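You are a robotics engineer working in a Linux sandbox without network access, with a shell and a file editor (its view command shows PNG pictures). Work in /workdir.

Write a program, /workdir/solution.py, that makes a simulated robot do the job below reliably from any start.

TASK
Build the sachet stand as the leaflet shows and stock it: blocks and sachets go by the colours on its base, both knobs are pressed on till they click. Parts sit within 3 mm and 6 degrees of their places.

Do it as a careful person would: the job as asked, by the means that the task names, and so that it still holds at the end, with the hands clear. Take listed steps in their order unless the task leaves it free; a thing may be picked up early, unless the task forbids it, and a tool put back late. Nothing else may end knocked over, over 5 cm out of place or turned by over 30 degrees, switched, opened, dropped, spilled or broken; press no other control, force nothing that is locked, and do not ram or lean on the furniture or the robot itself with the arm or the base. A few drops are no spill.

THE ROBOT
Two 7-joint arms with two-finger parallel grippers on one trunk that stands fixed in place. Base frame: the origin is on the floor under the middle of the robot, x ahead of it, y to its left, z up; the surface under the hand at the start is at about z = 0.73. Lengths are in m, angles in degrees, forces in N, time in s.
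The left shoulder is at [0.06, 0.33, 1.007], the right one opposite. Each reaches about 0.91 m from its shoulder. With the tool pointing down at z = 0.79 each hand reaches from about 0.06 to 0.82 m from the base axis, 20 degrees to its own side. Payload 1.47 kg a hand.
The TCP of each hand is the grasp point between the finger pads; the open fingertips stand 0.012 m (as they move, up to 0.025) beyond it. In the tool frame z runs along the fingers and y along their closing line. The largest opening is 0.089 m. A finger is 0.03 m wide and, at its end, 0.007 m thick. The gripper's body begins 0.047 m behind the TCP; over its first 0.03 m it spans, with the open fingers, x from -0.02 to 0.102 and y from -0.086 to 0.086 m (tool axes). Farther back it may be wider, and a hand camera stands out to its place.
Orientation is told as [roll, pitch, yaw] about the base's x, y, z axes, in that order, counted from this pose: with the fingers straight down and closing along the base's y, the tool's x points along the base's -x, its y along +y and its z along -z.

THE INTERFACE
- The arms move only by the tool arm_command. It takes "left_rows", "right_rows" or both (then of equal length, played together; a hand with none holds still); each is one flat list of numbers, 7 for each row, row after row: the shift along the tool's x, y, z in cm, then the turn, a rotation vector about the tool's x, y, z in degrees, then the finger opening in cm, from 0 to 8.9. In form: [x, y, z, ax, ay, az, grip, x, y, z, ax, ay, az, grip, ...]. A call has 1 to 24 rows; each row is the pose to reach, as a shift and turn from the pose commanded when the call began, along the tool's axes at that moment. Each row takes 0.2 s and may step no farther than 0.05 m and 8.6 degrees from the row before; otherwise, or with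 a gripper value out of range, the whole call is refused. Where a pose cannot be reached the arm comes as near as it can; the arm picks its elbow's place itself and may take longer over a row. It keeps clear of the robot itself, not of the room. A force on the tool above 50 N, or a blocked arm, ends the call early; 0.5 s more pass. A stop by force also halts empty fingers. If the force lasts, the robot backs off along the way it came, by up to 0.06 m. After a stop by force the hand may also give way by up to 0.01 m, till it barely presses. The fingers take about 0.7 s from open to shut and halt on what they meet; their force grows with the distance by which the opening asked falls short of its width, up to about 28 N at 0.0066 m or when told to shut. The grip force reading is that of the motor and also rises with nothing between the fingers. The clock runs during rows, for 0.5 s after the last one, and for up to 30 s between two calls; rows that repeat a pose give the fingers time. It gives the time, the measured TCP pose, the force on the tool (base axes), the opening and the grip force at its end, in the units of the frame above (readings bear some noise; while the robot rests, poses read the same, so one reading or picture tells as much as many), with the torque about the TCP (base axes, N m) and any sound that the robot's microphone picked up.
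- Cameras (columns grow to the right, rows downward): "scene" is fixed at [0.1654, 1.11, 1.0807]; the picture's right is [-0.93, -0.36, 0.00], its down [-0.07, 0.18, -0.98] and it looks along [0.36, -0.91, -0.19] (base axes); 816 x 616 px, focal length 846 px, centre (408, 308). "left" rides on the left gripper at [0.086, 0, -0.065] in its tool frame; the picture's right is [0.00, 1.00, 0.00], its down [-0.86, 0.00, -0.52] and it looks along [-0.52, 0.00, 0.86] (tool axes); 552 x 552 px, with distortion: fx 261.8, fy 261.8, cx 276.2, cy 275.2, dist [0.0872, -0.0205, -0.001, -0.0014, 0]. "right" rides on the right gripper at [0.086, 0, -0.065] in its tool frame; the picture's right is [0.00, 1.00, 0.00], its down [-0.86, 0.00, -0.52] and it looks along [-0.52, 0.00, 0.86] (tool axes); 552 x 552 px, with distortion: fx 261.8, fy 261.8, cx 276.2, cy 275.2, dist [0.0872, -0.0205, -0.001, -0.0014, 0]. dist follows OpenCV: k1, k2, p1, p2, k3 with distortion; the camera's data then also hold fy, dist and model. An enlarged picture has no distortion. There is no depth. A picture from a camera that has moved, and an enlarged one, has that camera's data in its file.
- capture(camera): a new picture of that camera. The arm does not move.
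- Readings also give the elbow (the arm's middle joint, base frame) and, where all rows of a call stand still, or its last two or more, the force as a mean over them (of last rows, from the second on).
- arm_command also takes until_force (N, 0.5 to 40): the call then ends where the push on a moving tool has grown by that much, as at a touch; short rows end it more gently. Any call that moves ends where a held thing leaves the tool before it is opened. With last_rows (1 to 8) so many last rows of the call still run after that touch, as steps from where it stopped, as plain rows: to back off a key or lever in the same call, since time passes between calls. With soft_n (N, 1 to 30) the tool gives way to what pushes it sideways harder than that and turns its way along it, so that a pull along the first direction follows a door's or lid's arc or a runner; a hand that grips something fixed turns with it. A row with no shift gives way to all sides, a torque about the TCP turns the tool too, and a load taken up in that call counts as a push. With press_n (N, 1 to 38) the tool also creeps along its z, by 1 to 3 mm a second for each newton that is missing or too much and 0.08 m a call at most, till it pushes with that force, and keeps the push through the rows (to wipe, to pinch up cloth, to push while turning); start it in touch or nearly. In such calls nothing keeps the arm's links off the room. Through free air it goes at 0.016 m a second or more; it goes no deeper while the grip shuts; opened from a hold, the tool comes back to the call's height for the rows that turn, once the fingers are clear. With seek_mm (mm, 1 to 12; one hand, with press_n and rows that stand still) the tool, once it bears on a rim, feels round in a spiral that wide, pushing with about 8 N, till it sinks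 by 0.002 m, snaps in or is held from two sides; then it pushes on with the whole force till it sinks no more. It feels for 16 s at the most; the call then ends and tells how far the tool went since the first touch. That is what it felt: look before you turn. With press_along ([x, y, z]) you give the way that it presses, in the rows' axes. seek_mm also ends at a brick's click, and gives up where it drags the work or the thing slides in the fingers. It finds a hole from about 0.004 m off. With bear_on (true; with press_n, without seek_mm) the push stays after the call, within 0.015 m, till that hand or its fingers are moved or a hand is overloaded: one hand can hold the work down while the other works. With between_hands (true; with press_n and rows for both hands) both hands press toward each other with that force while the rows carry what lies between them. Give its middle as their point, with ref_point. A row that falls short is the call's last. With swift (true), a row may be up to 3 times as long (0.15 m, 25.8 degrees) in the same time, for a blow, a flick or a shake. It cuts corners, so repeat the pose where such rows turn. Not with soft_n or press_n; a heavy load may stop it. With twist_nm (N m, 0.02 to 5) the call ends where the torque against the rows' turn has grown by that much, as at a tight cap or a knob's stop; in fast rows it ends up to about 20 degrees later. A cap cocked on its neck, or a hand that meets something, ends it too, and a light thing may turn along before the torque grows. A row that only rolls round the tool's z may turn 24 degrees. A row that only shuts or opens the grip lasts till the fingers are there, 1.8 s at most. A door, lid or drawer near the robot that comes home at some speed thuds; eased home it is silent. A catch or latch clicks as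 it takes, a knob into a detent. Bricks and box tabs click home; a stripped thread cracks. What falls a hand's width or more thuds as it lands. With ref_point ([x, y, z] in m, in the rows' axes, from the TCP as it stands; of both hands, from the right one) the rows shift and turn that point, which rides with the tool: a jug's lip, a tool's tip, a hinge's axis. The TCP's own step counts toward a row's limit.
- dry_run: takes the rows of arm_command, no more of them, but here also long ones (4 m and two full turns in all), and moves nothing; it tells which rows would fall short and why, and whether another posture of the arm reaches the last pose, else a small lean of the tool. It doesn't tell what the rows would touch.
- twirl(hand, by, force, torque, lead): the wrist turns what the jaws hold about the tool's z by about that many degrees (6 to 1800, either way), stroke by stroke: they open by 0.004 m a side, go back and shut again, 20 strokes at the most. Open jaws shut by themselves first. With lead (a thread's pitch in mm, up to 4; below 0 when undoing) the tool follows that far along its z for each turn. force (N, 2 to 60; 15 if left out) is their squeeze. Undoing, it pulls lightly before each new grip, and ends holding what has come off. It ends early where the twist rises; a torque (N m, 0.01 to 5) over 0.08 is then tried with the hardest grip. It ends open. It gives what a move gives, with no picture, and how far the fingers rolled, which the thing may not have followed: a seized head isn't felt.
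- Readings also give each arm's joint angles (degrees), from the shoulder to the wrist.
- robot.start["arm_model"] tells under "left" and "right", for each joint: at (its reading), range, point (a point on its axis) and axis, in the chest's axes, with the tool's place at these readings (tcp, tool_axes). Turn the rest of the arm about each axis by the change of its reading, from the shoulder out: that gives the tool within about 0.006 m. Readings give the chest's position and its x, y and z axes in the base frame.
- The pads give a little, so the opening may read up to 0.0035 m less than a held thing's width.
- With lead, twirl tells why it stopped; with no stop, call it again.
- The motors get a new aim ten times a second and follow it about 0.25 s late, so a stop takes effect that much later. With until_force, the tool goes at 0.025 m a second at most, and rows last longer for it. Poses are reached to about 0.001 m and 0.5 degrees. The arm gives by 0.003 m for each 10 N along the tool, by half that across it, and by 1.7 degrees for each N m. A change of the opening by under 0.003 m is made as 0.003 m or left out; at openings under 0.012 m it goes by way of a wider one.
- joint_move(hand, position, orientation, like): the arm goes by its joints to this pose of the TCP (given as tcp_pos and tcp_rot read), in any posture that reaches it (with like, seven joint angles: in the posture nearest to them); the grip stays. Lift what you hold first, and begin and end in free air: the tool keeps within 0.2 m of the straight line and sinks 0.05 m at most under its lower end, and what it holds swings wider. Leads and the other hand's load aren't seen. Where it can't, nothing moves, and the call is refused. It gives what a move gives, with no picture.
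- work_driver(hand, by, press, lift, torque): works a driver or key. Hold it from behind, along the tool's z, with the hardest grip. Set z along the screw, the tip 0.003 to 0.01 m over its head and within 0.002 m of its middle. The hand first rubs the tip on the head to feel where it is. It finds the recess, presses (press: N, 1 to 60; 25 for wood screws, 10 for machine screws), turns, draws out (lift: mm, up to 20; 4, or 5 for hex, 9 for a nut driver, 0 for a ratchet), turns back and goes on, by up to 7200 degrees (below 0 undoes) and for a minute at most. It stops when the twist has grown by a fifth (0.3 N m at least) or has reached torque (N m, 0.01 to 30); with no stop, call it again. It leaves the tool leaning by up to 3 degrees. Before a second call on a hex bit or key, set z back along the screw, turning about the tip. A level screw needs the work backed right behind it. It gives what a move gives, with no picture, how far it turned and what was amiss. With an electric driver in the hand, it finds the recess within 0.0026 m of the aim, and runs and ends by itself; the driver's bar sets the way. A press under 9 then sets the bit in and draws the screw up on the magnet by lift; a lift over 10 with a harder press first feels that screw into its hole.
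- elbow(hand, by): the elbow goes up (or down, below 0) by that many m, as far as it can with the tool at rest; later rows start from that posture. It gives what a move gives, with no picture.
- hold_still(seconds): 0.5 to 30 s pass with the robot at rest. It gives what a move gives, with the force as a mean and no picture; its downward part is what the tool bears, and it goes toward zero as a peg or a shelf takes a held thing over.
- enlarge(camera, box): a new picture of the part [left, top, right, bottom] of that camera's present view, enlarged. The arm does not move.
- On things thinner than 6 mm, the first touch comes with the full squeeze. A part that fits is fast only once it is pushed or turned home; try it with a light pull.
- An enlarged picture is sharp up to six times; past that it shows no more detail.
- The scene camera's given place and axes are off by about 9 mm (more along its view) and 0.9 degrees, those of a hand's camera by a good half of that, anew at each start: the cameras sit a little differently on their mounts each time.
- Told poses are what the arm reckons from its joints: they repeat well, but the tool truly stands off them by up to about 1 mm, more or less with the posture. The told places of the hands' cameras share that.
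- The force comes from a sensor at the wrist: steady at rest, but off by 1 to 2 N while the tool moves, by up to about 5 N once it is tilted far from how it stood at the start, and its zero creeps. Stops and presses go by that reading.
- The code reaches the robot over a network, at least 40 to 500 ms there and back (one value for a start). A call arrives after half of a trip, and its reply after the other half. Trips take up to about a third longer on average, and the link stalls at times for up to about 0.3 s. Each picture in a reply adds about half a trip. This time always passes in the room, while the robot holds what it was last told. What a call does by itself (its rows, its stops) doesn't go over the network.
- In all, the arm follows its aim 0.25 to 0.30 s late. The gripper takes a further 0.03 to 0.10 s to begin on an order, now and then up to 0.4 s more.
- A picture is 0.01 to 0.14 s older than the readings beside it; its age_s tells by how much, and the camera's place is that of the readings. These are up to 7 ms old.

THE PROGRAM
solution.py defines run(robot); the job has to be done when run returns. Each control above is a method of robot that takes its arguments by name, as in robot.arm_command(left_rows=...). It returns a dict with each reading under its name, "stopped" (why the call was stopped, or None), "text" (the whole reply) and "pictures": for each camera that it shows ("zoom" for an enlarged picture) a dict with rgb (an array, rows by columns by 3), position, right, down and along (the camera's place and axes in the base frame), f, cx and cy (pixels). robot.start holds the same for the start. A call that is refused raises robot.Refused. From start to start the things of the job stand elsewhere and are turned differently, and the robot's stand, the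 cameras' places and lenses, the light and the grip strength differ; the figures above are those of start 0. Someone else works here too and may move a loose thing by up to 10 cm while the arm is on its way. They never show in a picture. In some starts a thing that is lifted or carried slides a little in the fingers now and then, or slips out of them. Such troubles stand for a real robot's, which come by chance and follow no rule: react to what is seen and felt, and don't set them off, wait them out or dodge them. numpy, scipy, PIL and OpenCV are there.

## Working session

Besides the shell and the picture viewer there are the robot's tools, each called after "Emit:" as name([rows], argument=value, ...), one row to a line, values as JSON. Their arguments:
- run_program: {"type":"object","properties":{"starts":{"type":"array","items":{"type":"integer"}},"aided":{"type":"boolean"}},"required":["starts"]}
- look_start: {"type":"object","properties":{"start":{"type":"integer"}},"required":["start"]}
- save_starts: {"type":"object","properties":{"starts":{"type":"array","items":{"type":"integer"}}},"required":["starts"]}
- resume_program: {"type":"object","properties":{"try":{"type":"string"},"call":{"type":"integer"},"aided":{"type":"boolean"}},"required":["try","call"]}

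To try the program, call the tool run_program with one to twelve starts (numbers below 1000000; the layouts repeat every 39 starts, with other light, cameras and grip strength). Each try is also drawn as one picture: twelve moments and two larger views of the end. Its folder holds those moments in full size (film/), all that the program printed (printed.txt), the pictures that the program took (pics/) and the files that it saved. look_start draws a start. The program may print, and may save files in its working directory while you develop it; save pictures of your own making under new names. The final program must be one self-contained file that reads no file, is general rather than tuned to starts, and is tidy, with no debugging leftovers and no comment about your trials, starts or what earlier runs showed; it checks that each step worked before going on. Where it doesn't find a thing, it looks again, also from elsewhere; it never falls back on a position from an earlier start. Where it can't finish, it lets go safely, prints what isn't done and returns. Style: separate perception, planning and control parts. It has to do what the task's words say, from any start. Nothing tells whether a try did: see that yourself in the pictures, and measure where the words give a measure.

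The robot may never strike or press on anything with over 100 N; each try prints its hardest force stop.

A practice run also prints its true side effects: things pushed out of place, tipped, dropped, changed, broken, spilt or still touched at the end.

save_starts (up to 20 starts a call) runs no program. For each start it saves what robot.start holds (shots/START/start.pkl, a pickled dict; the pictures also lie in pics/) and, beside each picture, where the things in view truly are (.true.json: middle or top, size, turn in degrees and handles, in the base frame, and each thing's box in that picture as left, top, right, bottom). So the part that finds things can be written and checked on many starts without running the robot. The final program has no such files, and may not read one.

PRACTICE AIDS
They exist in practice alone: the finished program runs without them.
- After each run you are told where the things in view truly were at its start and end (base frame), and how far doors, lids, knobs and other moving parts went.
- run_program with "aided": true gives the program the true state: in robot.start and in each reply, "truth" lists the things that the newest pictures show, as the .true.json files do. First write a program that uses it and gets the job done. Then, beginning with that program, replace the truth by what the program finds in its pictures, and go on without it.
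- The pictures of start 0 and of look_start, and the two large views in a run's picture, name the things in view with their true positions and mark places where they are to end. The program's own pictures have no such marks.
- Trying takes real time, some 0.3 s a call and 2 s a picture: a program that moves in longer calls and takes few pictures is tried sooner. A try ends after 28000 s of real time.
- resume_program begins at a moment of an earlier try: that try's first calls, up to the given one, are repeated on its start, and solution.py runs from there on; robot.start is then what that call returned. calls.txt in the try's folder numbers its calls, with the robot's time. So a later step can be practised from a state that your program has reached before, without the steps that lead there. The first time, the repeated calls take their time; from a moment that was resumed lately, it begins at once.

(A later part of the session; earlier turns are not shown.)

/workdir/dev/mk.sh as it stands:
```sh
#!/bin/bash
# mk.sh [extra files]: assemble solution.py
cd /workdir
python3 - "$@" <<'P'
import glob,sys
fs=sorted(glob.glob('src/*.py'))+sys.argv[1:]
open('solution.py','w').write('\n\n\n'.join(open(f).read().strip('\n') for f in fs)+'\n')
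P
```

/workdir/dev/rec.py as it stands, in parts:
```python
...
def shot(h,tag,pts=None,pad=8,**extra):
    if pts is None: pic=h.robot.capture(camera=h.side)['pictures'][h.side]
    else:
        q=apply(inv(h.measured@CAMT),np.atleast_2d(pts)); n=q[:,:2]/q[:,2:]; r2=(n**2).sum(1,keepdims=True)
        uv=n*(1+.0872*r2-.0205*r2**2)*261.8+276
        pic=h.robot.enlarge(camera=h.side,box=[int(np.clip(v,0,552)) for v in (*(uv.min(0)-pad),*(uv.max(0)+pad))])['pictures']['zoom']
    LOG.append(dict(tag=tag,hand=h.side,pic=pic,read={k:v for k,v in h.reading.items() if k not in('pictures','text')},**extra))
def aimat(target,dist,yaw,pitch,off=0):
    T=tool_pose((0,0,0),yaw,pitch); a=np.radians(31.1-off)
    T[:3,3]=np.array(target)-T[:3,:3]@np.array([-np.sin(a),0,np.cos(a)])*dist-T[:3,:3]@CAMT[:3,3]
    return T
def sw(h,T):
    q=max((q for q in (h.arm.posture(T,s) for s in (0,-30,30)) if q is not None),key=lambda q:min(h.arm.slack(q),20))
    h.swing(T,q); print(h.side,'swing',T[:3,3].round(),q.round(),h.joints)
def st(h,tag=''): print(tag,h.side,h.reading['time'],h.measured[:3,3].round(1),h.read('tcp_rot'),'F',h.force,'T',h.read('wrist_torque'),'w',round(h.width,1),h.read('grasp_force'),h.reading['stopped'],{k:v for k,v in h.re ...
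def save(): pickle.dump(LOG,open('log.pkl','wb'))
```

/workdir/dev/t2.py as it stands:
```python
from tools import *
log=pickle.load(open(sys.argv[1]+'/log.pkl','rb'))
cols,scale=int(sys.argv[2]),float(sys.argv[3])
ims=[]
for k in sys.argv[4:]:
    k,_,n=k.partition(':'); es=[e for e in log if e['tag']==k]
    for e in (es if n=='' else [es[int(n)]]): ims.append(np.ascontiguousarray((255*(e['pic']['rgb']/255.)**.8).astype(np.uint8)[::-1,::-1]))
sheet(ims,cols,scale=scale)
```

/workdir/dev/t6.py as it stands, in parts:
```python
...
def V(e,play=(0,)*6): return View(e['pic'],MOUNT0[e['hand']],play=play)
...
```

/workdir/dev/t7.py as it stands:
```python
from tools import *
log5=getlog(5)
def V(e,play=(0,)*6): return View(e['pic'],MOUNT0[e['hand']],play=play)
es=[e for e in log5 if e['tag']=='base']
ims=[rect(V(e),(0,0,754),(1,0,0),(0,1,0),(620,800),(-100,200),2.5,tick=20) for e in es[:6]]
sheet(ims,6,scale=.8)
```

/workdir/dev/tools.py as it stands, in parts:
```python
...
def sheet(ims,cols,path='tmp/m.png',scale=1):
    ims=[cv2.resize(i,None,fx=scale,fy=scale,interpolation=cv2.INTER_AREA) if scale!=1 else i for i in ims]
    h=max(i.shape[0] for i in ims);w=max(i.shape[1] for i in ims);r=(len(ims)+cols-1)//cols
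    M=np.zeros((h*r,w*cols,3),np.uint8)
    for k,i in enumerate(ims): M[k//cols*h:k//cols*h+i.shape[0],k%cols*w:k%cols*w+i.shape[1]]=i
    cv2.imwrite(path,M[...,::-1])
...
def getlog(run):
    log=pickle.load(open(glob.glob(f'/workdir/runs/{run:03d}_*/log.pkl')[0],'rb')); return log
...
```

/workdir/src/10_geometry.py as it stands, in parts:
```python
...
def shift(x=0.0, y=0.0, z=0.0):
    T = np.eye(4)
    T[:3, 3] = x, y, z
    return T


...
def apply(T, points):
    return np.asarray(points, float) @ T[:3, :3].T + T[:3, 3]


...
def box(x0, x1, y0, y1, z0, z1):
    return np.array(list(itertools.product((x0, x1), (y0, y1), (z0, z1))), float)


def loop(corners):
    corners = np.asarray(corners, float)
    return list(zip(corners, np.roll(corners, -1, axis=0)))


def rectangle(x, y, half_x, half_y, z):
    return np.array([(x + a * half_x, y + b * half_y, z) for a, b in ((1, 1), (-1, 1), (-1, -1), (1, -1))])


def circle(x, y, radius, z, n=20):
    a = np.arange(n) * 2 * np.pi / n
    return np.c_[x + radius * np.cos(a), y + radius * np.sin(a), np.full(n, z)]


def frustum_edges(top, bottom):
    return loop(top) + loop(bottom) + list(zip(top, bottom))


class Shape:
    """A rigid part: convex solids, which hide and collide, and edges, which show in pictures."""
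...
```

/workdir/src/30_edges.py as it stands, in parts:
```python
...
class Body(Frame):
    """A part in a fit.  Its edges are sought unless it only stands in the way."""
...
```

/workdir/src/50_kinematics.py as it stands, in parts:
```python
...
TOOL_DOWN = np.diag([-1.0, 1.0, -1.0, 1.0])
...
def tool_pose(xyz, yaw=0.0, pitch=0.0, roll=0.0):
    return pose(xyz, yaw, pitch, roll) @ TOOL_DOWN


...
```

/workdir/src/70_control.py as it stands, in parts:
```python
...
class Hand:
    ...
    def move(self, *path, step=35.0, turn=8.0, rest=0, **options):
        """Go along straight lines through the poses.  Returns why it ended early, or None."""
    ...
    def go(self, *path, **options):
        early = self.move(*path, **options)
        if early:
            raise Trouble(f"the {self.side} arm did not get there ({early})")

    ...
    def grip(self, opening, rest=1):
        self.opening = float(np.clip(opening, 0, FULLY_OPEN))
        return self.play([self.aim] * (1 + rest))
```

View /workdir/tmp/m.png

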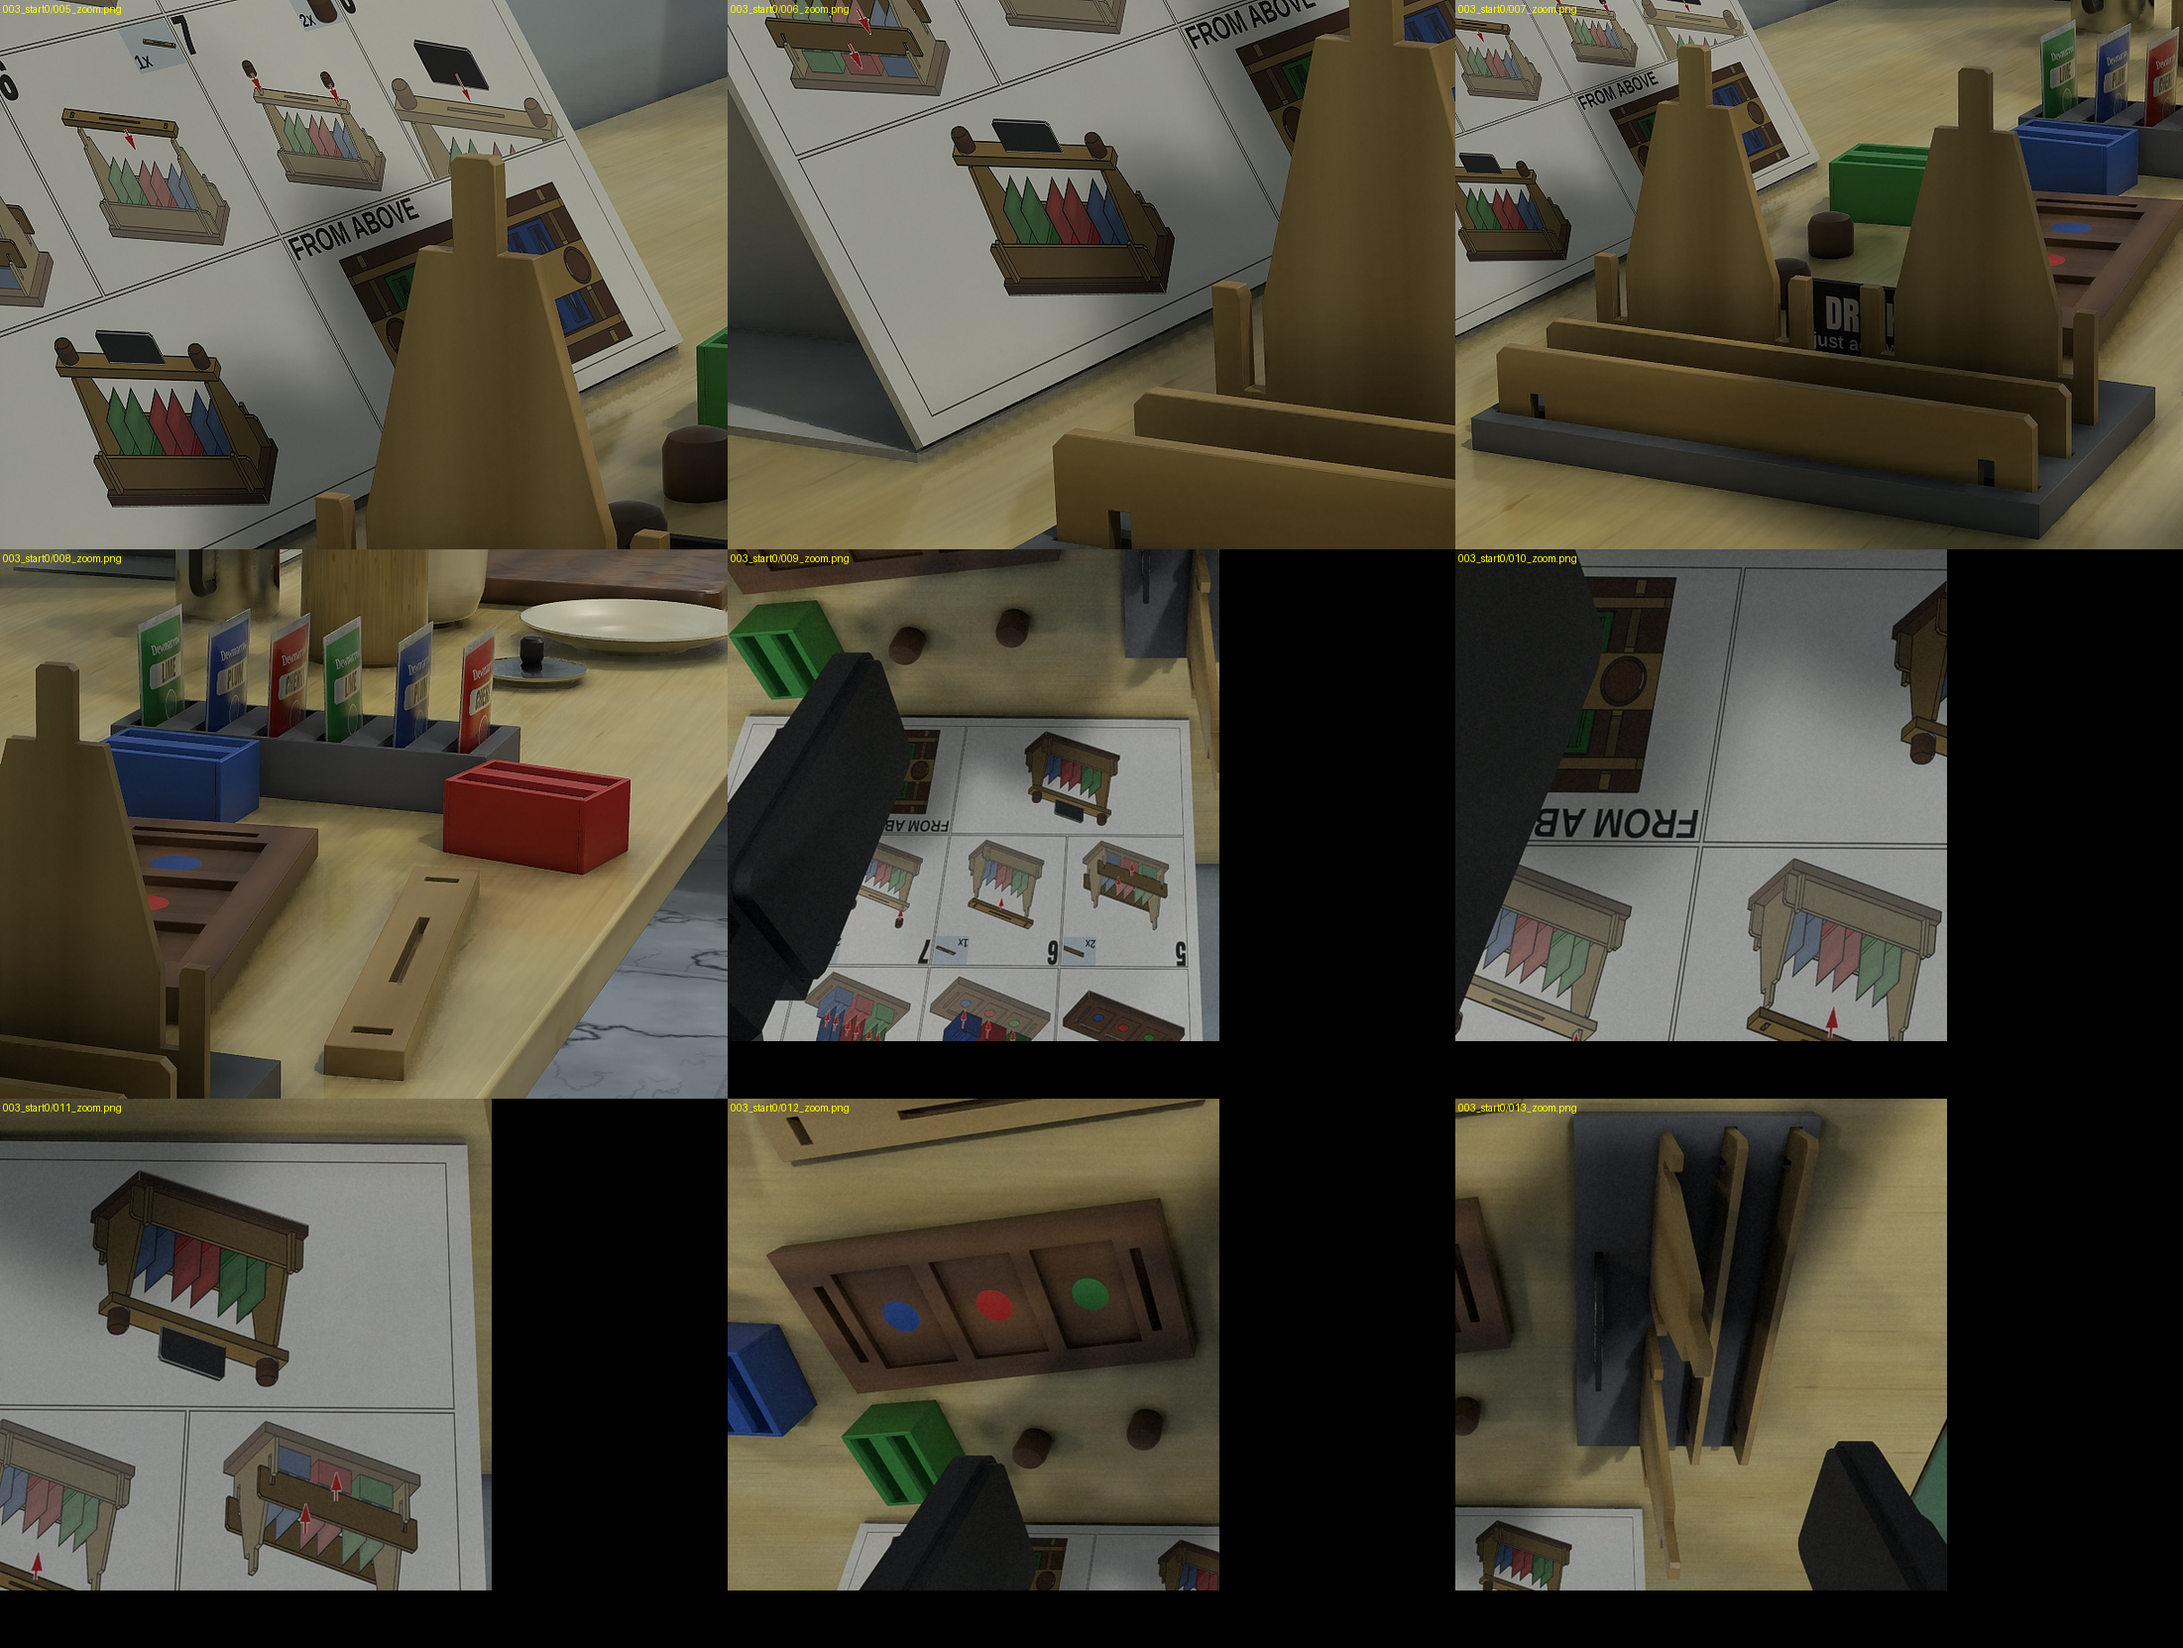

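```bash
cd /workdir; rm tmp/m.png; python3 dev/t7.py
```

```text
(no output)
```

View /workdir/tmp/m.png

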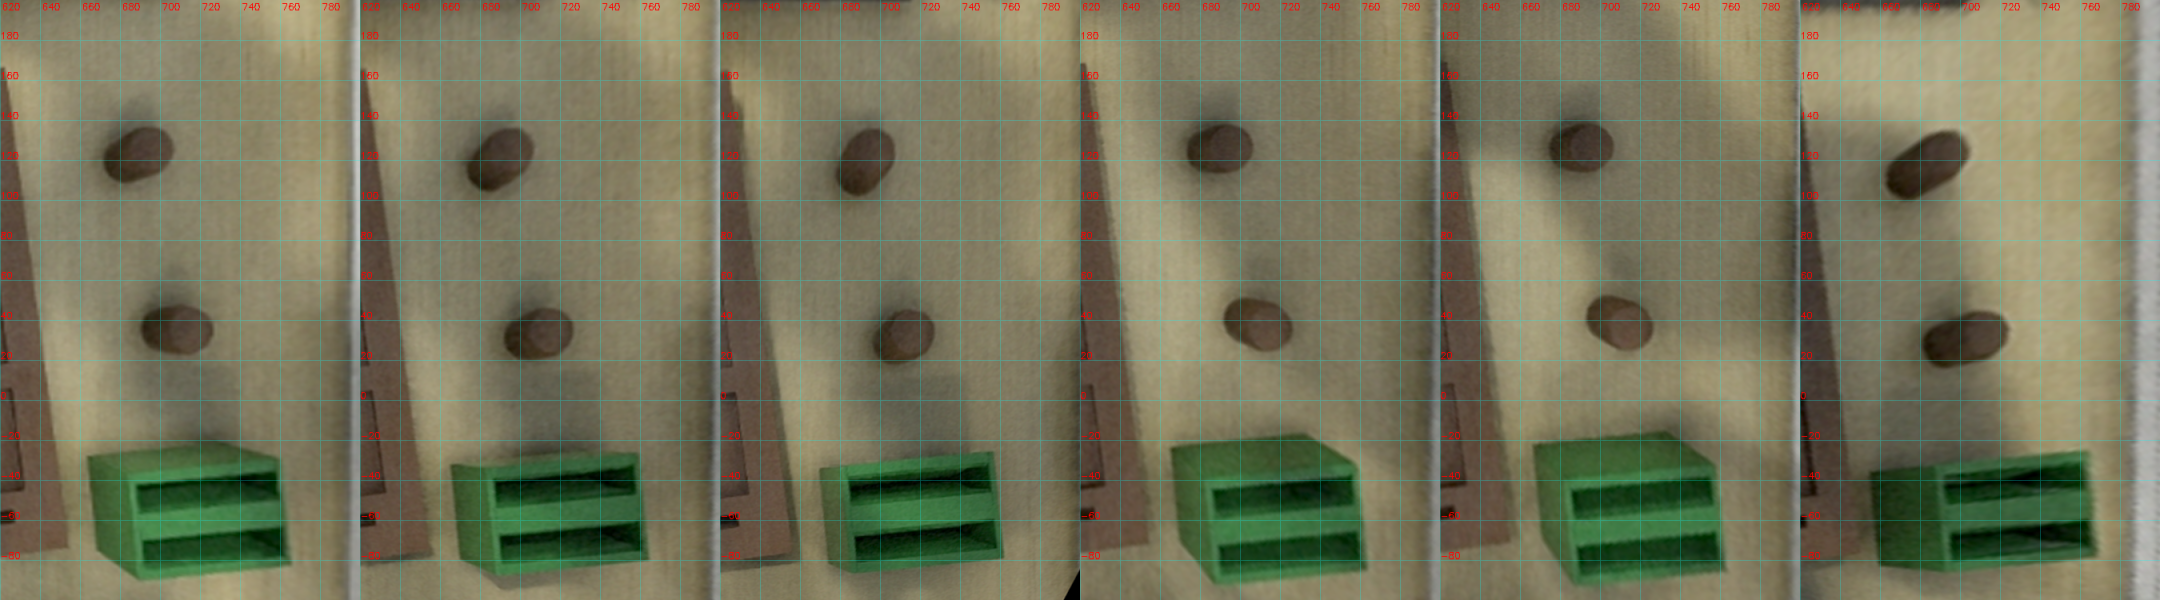

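```bash
cd /workdir; cat > dev/e6.py <<'E'
def run(robot):
  try:
    L=Hand(robot,'left');R=Hand(robot,'right')
    sw(R,tool_pose((450,-400,1020),180))
    S=np.array([500,0,1020.])
    for yaw,pitch,d in ((180,15,200),(100,0,220),(20,-20,240)):
        sw(L,aimat((695,125,745),d,yaw,pitch,8)); shot(L,'knob',box(675,715,105,145,730,760))
    def show(A,B,name,P,yaw0,g,hw,down):
        sg=1 if A is L else -1
        sw(B,tool_pose((450,-sg*400,1020),180))
        sw(A,tool_pose((P[0],P[1],950),yaw0))
        A.opening=g; A.go(tool_pose((P[0],P[1],P[2]+40),yaw0)); A.move(tool_pose(P,yaw0),step=10,until_force=8); st(A,'at')
        A.grip(0); st(A,'shut'); A.go(tool_pose((P[0],P[1],950),yaw0),step=20); st(A,'lifted')
        shot(A,name+'own'); shot(A,name+'ownz',apply(A.measured,box(-40,40,-40,40,0,down)))
        A.go(tool_pose(S,180))
        sw(B,aimat(S,230,sg*90,-50,14)); c=S+[0,0,-down/2]
        shot(B,name+'side',apply(A.measured,box(-hw,hw,-hw,hw,-10,down+5)),other=A.measured)
        A.go(tool_pose(S,180-sg*70)); shot(B,name+'side',apply(A.measured,box(-hw,hw,-hw,hw,-10,down+5)),other=A.measured)
        A.go(tool_pose(S,180))
        for roll in (40,70):
            A.go(tool_pose(S+[0,sg*30,20],180,0,sg*roll)); st(A,'rolled')
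            shot(B,name+'under',apply(A.measured,box(-hw,hw,-min(hw,35),min(hw,35),down-10,down+5)),other=A.measured)
            if name=='bar': shot(B,name+'under',apply(A.measured,box(85,130,-18,18,down-10,down+5)),other=A.measured)
        A.go(tool_pose(S,180)); sw(B,tool_pose((450,-sg*400,1020),180))
        A.go(tool_pose((P[0],P[1],950),yaw0)); A.go(tool_pose(np.array(P)+[0,0,45],yaw0)); A.move(tool_pose(P,yaw0),step=4,until_force=6); st(A,'back'); A.grip(g); A.go(tool_pose((P[0],P[1],950),yaw0))
    show(L,R,'knob',(695,125,762),180,44,22,32)
    show(L,R,'bar',(458.5,63.2,757),278,50,130,27)
    show(R,L,'block',(455,-145,768),168,72,45,38)
    show(R,L,'sachet',(509,-235,815),270,30,45,82)
  finally: save()
E
dev/mk.sh dev/rec.py dev/e6.py
```

```text
(no output)
```

Emit:
run_program(starts=[0])

```text
start 0: the program ran to its end; ended at 185 s after 109 calls; force stops 0; side effects: none; picture: runs/009_start0/film.png
truly, at the start (base frame, m): stand base middle [0.587, 0.039, 0.738], turned -83.0 degrees; end board middle [0.527, 0.272, 0.816], turned 0.0 degrees; side rail middle [0.595, 0.348, 0.755], turned 0.0 degrees; end board middle [0.663, 0.272, 0.816], turned 0.0 degrees; side rail middle [0.595, 0.31, 0.755], turned 0.0 degrees; top bar middle [0.459, 0.063, 0.736], turned -82.0 degrees; drinks sign middle [0.595, 0.234, 0.758], turned 0.0 degrees; sachet block middle [0.716, -0.056, 0.748], turned 6.0 degrees; lime sachet middle [0.58, -0.235, 0.775], turned -90.0 degrees; lime sachet middle [0.682, -0.235, 0.775], turned -90.0 degrees; sachet block middle [0.455, -0.145, 0.748], turned -12.0 degrees; cherry sachet middle [0.509, -0.235, 0.775], turned -90.0 degrees; cherry sachet middle [0.611, -0.235, 0.775], turned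 -90.0 degrees; sachet block middle [0.644, -0.151, 0.748], turned -3.0 degrees; plum sachet middle [0.543, -0.235, 0.775], turned -90.0 degrees; plum sachet middle [0.645, -0.235, 0.775], turned -90.0 degrees
truly, at the end (base frame, m): stand base middle [0.587, 0.039, 0.738], turned -83.0 degrees; end board middle [0.527, 0.272, 0.816], turned 0.0 degrees; side rail middle [0.595, 0.348, 0.755], turned 0.0 degrees; end board middle [0.663, 0.272, 0.816], turned 0.0 degrees; side rail middle [0.595, 0.31, 0.755], turned 0.0 degrees; top bar middle [0.458, 0.062, 0.736], turned -82.0 degrees; drinks sign middle [0.595, 0.234, 0.758], turned 0.0 degrees; sachet block middle [0.716, -0.056, 0.748], turned 6.0 degrees; lime sachet middle [0.58, -0.235, 0.775], turned -90.0 degrees; lime sachet middle [0.682, -0.235, 0.775], turned -90.0 degrees; sachet block middle [0.455, -0.145, 0.748], turned -12.0 degrees; cherry sachet middle [0.509, -0.235, 0.775], turned -90.0 degrees; cherry sachet middle [0.611, -0.235, 0.775], turned -90.0 degrees; sachet block middle [0.644, -0.151, 0.748], turned -3.0 degrees; plum sachet middle [0.543, -0.235, 0.775], turned -90.0 degrees; plum sachet middle [0.645, -0.235, 0.775], turned -90.0 degrees
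.2  -9.6]
right swing [ 455. -145.  950.] [ 25.  -5.  -0. 126.  -0.  60.  37.] [ 23.8  -5.4   1.1 125.9   0.3  59.2  36.9]
at right 111.5 [ 454.2 -144.8  768.7] [-1.000e-01 -1.000e-01  1.679e+02] F [-0.2  0.1  0.1] T [ 0.   -0.06  0.01] w 72.0 0.2 None {}
shut right 113.5 [ 454.  -144.9  768.8] [-1.000e-01 -1.000e-01  1.679e+02] F [-0.2 -0.1  0.2] T [ 0.02 -0.06  0.  ] w 52.0 28.1 None {}
lifted right 116.1 [ 454.  -144.6  950.3] [  0.   -0.2 167.9] F [-0.2  0.2 -0.8] T [-0.02 -0.05 -0.01] w 52.0 27.9 None {}
left swing [ 500.  107. 1134.] [  3.  -7.   3. 111.  52.  77.  83.] [ -2.3  -6.9   7.8 110.3  52.5  77.6  82.7]
rolled right 127.7 [ 500.3  -29.4 1040. ] [ -39.9   -0.4 -179.8] F [-1.  -0.4 -0.4] T [ 0.02 -0.13 -0.14] w 52.0 26.9 None {}
rolled right 129.3 [ 499.8  -29.2 1040.4] [-6.980e+01 -1.000e-01 -1.798e+02] F [-1.5 -0.7 -0.1] T [-0.03 -0.1  -0.25] w 52.0 26.5 None {}
left swing [ 450.  400. 1020.] [-10. -16.   0. 124.  -0.  71. -10.] [ -7.6 -15.6  -2.3 124.4  -0.7  71.3  -9.9]
back right 140.9 [ 454.1 -144.7  775.8] [ 0.000e+00 -1.000e-01  1.682e+02] F [-0.5 -0.3  0.3] T [ 0.01 -0.1  -0.02] w 52.0 26.8 stopped in row 12 (right hand): the force on the tool changed by as much as was asked; the commanded pose now lies on the row's line, as far along as the tool got {}
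left swing [ 450.  400. 1020.] [-10. -16.   0. 124.  -0.  71. -10.] [ -7.6 -15.6  -2.3 124.3  -0.7  71.4  -9.8]
right swing [ 509. -235.  950.] [ 12.  -1.  -0. 121.  -0.  60. -78.] [ 18.5  -0.9  -6.5 120.8  -0.2  60.2 -77.9]
at right 151.4 [ 509.1 -234.8  815.4] [  0.   0. -90.] F [-0.2  0.4 -0.2] T [-0.05 -0.06 -0.01] w 30.0 0.0 None {}
shut right 152.9 [ 509.1 -234.8  815.5] [  0.   0. -90.] F [-0.4  0.3  0. ] T [-0.04 -0.07 -0.01] w 6.4 27.8 None {}
lifted right 154.9 [ 508.7 -235.3  950.2] [  0.   0. -90.] F [-0.4  0.3 -0.2] T [-0.05 -0.07 -0.01] w 6.4 28.2 None {}
left swing [ 500.  107. 1134.] [  3.  -7.   3. 111.  52.  77.  83.] [ -1.6  -7.2   7.3 110.7  52.3  77.2  83. ]
rolled right 167.9 [ 499.9  -29.6 1040.9] [-40.1   0.  180. ] F [-1.1 -0.4 -0.2] T [ 0.05 -0.12 -0.13] w 6.4 27.4 None {}
rolled right 169.5 [ 500.4  -30.3 1040.5] [ -70.2   -0.2 -179.9] F [-1.3 -0.7 -0.2] T [ 0.02 -0.09 -0.24] w 6.4 27.7 None {}
left swing [ 450.  400. 1020.] [-10. -16.   0. 124.  -0.  71. -10.] [-9.800e+00 -1.560e+01 -3.000e-01  1.243e+02 -1.000e-01  7.140e+01
 -1.000e+01]
back right 182.2 [ 509.3 -234.6  815.6] [  0.   -0.2 -90. ] F [-0.2 -0.1 -0.3] T [ 0.01 -0.05 -0.01] w 6.4 27.4 None {}
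```

```bash
cd /workdir; cut -c1-330 runs/009_start0/printed.txt | head -32; python3 dev/t2.py runs/009_start0 5 0.75 knob knobown knobownz knobside knobunder barside:0 barunder blockside:0 blockunder sachetside sachetunder:1
```

```text
right swing [ 450. -400. 1020.] [-10. -16.  -0. 124.  -0.  71. -10.] [-1.070e+01 -1.570e+01  4.000e-01  1.243e+02  1.000e-01  7.150e+01
 -1.040e+01]
left swing [657. 125. 858.] [ 22.  28.  -2. 102.  -7.  36.  25.] [ 22.2  28.5  -2.4 101.5  -6.7  36.1  25.1]
left swing [695. 125. 882.] [ 18.  45.   0.  66.  -0.  69. -62.] [ 17.2  44.6   1.3  66.3  -1.   69.  -61.4]
left swing [638. 104. 889.] [  29.   24.   -5.  103.  -19.   40. -122.] [  27.9   24.2   -3.4  103.1  -19.7   40.1 -121.3]
right swing [ 450. -400. 1020.] [-10. -16.  -0. 124.  -0.  71. -10.] [-10.7 -15.7   0.4 124.3   0.2  71.5 -10.4]
left swing [695. 125. 950.] [18. 44.  0. 57. -0. 80. 18.] [18.4 43.8 -1.  56.6  0.6 79.7 17.7]
at left 21.2 [695.1 124.8 762.5] [-1.000e-01  0.000e+00 -1.799e+02] F [-0.3  0.3  0.2] T [-0.04 -0.04  0.  ] w 44.4 0.1 None {}
shut left 22.7 [695.1 124.7 762.4] [-1.000e-01  0.000e+00 -1.799e+02] F [0.  0.3 0.1] T [-0.04  0.    0.  ] w 25.6 28.3 None {}
lifted left 25.4 [695.  125.  950.2] [-1.000e-01  0.000e+00 -1.799e+02] F [-0.2 -0.1  0.2] T [ 0.   -0.01  0.  ] w 25.6 28.1 None {}
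right swing [ 500. -107. 1134.] [  3.  -7.   3. 111.  52.  77.  83.] [-1.000e-01 -7.100e+00  6.000e+00  1.105e+02  5.210e+01  7.720e+01
  8.310e+01]
rolled left 37.2 [ 499.8   29.9 1040.5] [ 40.2   0.  180. ] F [-0.2  0.7 -0.1] T [-0.1  -0.05  0.01] w 25.6 28.2 None {}
rolled left 38.8 [ 500.3   30.1 1039.8] [ 70.1   0.  180. ] F [ 0.1  0.9 -0.9] T [-0.2  -0.02  0.01] w 25.6 27.7 None {}
right swing [ 450. -400. 1020.] [-10. -16.  -0. 124.  -0.  71. -10.] [ -9.7 -16.   -0.4 124.7  -0.2  71.1 -10. ]
back left 52.5 [695.2 124.6 762.1] [ 1.000e-01  1.000e-01 -1.798e+02] F [-0.5  0.4  0.7] T [-0.04 -0.03  0.01] w 25.6 27.5 None {}
right swing [ 450. -400. 1020.] [-10. -16.  -0. 124.  -0.  71. -10.] [ -9.7 -15.9  -0.4 124.7  -0.2  71.1  -9.8]
left swing [458.  63. 950.] [ 34.   3.   0. 116.  -0.  61. 132.] [ 34.    2.8  -0.3 116.5   0.   60.5 131.6]
at left 64.9 [457.7  63.2 757.3] [  0.    0.1 -81.7] F [-0.5  0.1  0.4] T [-0.02 -0.07  0.  ] w 49.6 0.1 None {}
shut left 66.3 [457.5  63.2 757.4] [  0.    0.1 -81.7] F [-0.4  0.1  0.1] T [-0.01 -0.06  0.01] w 30.0 27.8 None {}
lifted left 69.0 [457.7  63.2 949.5] [  0.    0.1 -81.7] F [-0.1  0.3 -0.2] T [-0.04  0.    0.  ] w 30.0 27.4 None {}
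right swing [ 500. -107. 1134.] [  3.  -7.   3. 111.  52.  77.  83.] [  2.2  -7.    3.9 110.6  51.8  76.9  83.2]
rolled left 82.2 [ 499.6   29.7 1039.5] [ 4.000e+01 -1.000e-01 -1.798e+02] F [-0.3  1.  -0.7] T [-0.15 -0.06  0.02] w 30.0 27.7 None {}
rolled left 84.0 [ 500.1   30.3 1040.2] [  69.9   -0.2 -179.8] F [ 0.1  1.2 -1.1] T [-0.16 -0.02  0.01] w 30.0 27.5 None {}
right swing [ 450. -400. 1020.] [-10. -16.  -0. 124.  -0.  71. -10.] [ -8.2 -15.7  -1.9 124.4  -0.4  71.3  -9.7]
back left 97.6 [458.   63.  757.4] [ -0.2   0.1 -81.7] F [-0.5  0.5  1.7] T [ 0.2  -0.01  0.05] w 30.0 27.7 None {}
left swing [ 450.  400. 1020.] [-10. -16.   0. 124.  -0.  71. -10.] [ -8.3 -15.7  -1.6 124.5  -0.6  71.2  -9.6]
right swing [ 455. -145.  950.] [ 25.  -5.  -0. 126.  -0.  60.  37.] [ 23.8  -5.4   1.1 125.9   0.3  59.2  36.9]
at right 111.5 [ 454.2 -144.8  768.7] [-1.000e-01 -1.000e-01  1.679e+02] F [-0.2  0.1  0.1] T [ 0.   -0.06  0.01] w 72.0 0.2 None {}
shut right 113.5 [ 454.  -144.9  768.8] [-1.000e-01 -1.000e-01  1.679e+02] F [-0.2 -0.1  0.2] T [ 0.02 -0.06  0.  ] w 52.0 28.1 None {}
lifted right 116.1 [ 454.  -144.6  950.3] [  0.   -0.2 167.9] F [-0.2  0.2 -0.8] T [-0.02 -0.05 -0.01] w 52.0 27.9 None {}
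left swing [ 500.  107. 1134.] [  3.  -7.   3. 111.  52.  77.  83.] [ -2.3  -6.9   7.8 110.3  52.5  77.6  82.7]
```

View /workdir/tmp/m.png

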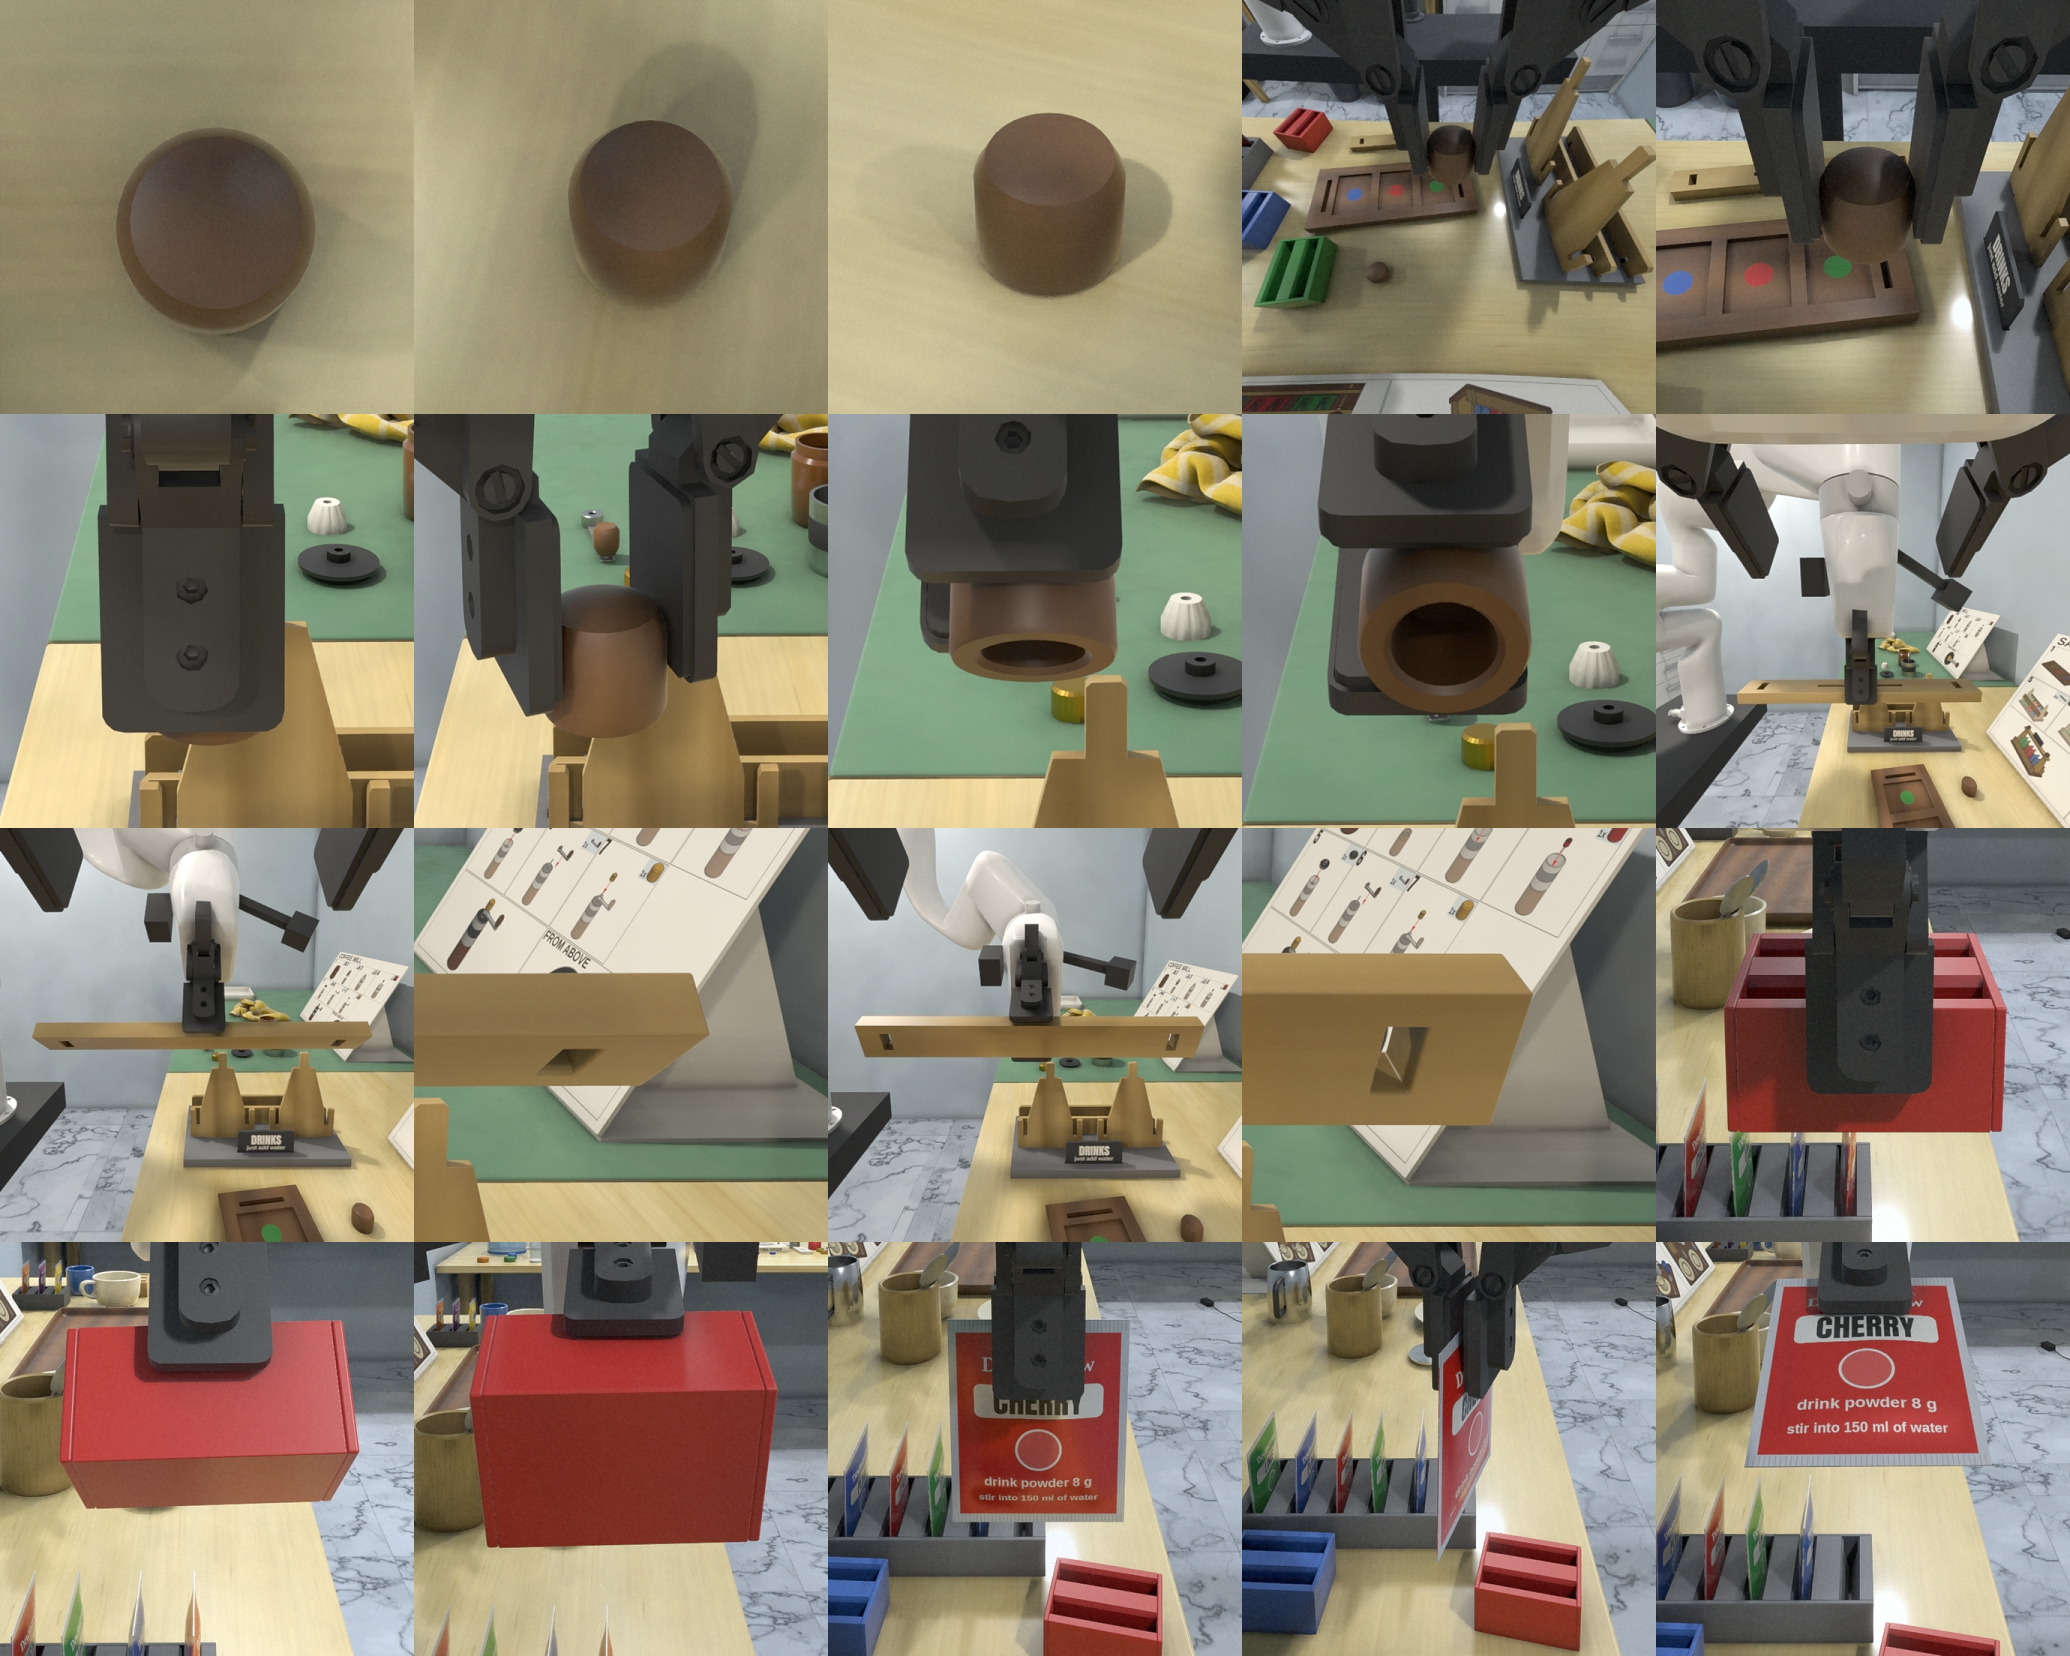

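```bash
cd /workdir; cat > dev/t7.py <<'E'
from t6 import *
log=getlog(9)
class Turned(Shape):
    def __init__(s,profile,extra=()):
        (r0,z0),(r1,z1),(r2,z2)=profile
        s.profile=profile
        super().__init__([np.vstack([circle(0,0,r,z,32) for r,z in profile])],loop(circle(0,0,r0,z0,32))+loop(circle(0,0,r2,z2,32))+[e for r,z in extra for e in loop(circle(0,0,r,z,32))],3)
    def outline(s,eye):
        (r,z0),(_,z1),_=s.profile
        a=np.arctan2(eye[1],eye[0]);b=np.arccos(min(1,r/np.hypot(*eye[:2])))
        P=[(r*np.cos(a+k*b),r*np.sin(a+k*b),z) for k in(1,-1) for z in np.linspace(z0+1,z1-1,10)]
        return np.vstack([s.points,P]),np.vstack([s.tangents,np.tile((0,0,1),(20,1))])
def knob(R=13,r=11,h=20,H=25): return Turned([(R,0),(R,h),(r,H)])
vs=[V(e,P) for e in log if e['tag']=='knob']
ims=run(knob,['R','r','H'],vs,shift(695,125,730),spread=(3,3,.01,.01,.01,.01),widths=(1,.5,.3,.2))
def knob2(R=13,r=11,h=20,H=25,a=9.2,b=8,bz=1.2): return Turned([(R,0),(R,h),(r,H)],[(a,0),(b,bz)])
e=[e for e in log if e['tag']=='knobunder'][1]
Shape.hides_=Shape.hides
Turned.hides=lambda s,p,eye,margin=0: s.hides_(p,eye,-1.5)
ims+=run(knob2,['a','b'],[V(e)],e['other']@shift(0,0,32.4)@TOOL_DOWN,spread=(3,3,3,1,1,.01),widths=(.5,.3,.2))
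def sachet(L=32.5,H=82,s=2.8,t=3.5):
    f=lambda x,z0,z1:np.array([(x,0,z0),(x,0,z1),(-x,0,z1),(-x,0,z0)])
    return Shape([np.vstack([f(L,0,H),box(-15,15,-3,3,20,60)])],loop(f(L,0,H))+loop(f(L-s,t,H-t)),2)
e=[e for e in log if e['tag']=='sachetside'][0]
fing=Body(Shape([box(-16,16,-15,15,-25,60)]),shift(*e['other'][:3,3]),sought=False)
ims+=run(sachet,['H','s','t'],[V(e)],e['other']@shift(0,0,81.5)@TOOL_DOWN,[fing],spread=(3,3,3,1,1,1),widths=(.8,.5,.3,.2))
e=[e for e in log if e['tag']=='barunder'][3]
def bar(L=125,W=15,H=12,n=105,nx=3.5,ny=7.5):
    e=frustum_edges(rectangle(0,0,L,W,H),rectangle(0,0,L,W,0))
    for k in(-1,1): e+=loop(rectangle(k*n,0,nx,ny,0))
    return Shape([box(-L,L,-W,W,0,H)],e,1)
ims+=run(bar,['nx','ny'],[V(e)],e['other']@shift(0,0,27.4)@TOOL_DOWN,spread=(3,3,3,1,1,1),widths=(.8,.5,.3,.2,.1))
sheet(ims,3)
E
python3 dev/t7.py
```

```text
pose [697.98 126.4  730.  ] 0.0 lean 0.0 R=12.86±0.06 r=11.09±0.07 H=21.11±0.17
pose [ 503.69    3.86 1027.95] -179.37 lean 69.45 a=9.19±0.12 b=8.21±0.10
pose [500.35   0.84 938.96] -179.99 lean 0.97 H=81.73±0.66 s=2.80±1.83 t=3.50±1.83
pose [ 500.41    7.22 1029.96] -179.72 lean 69.71 nx=3.58±0.06 ny=7.85±0.12
```

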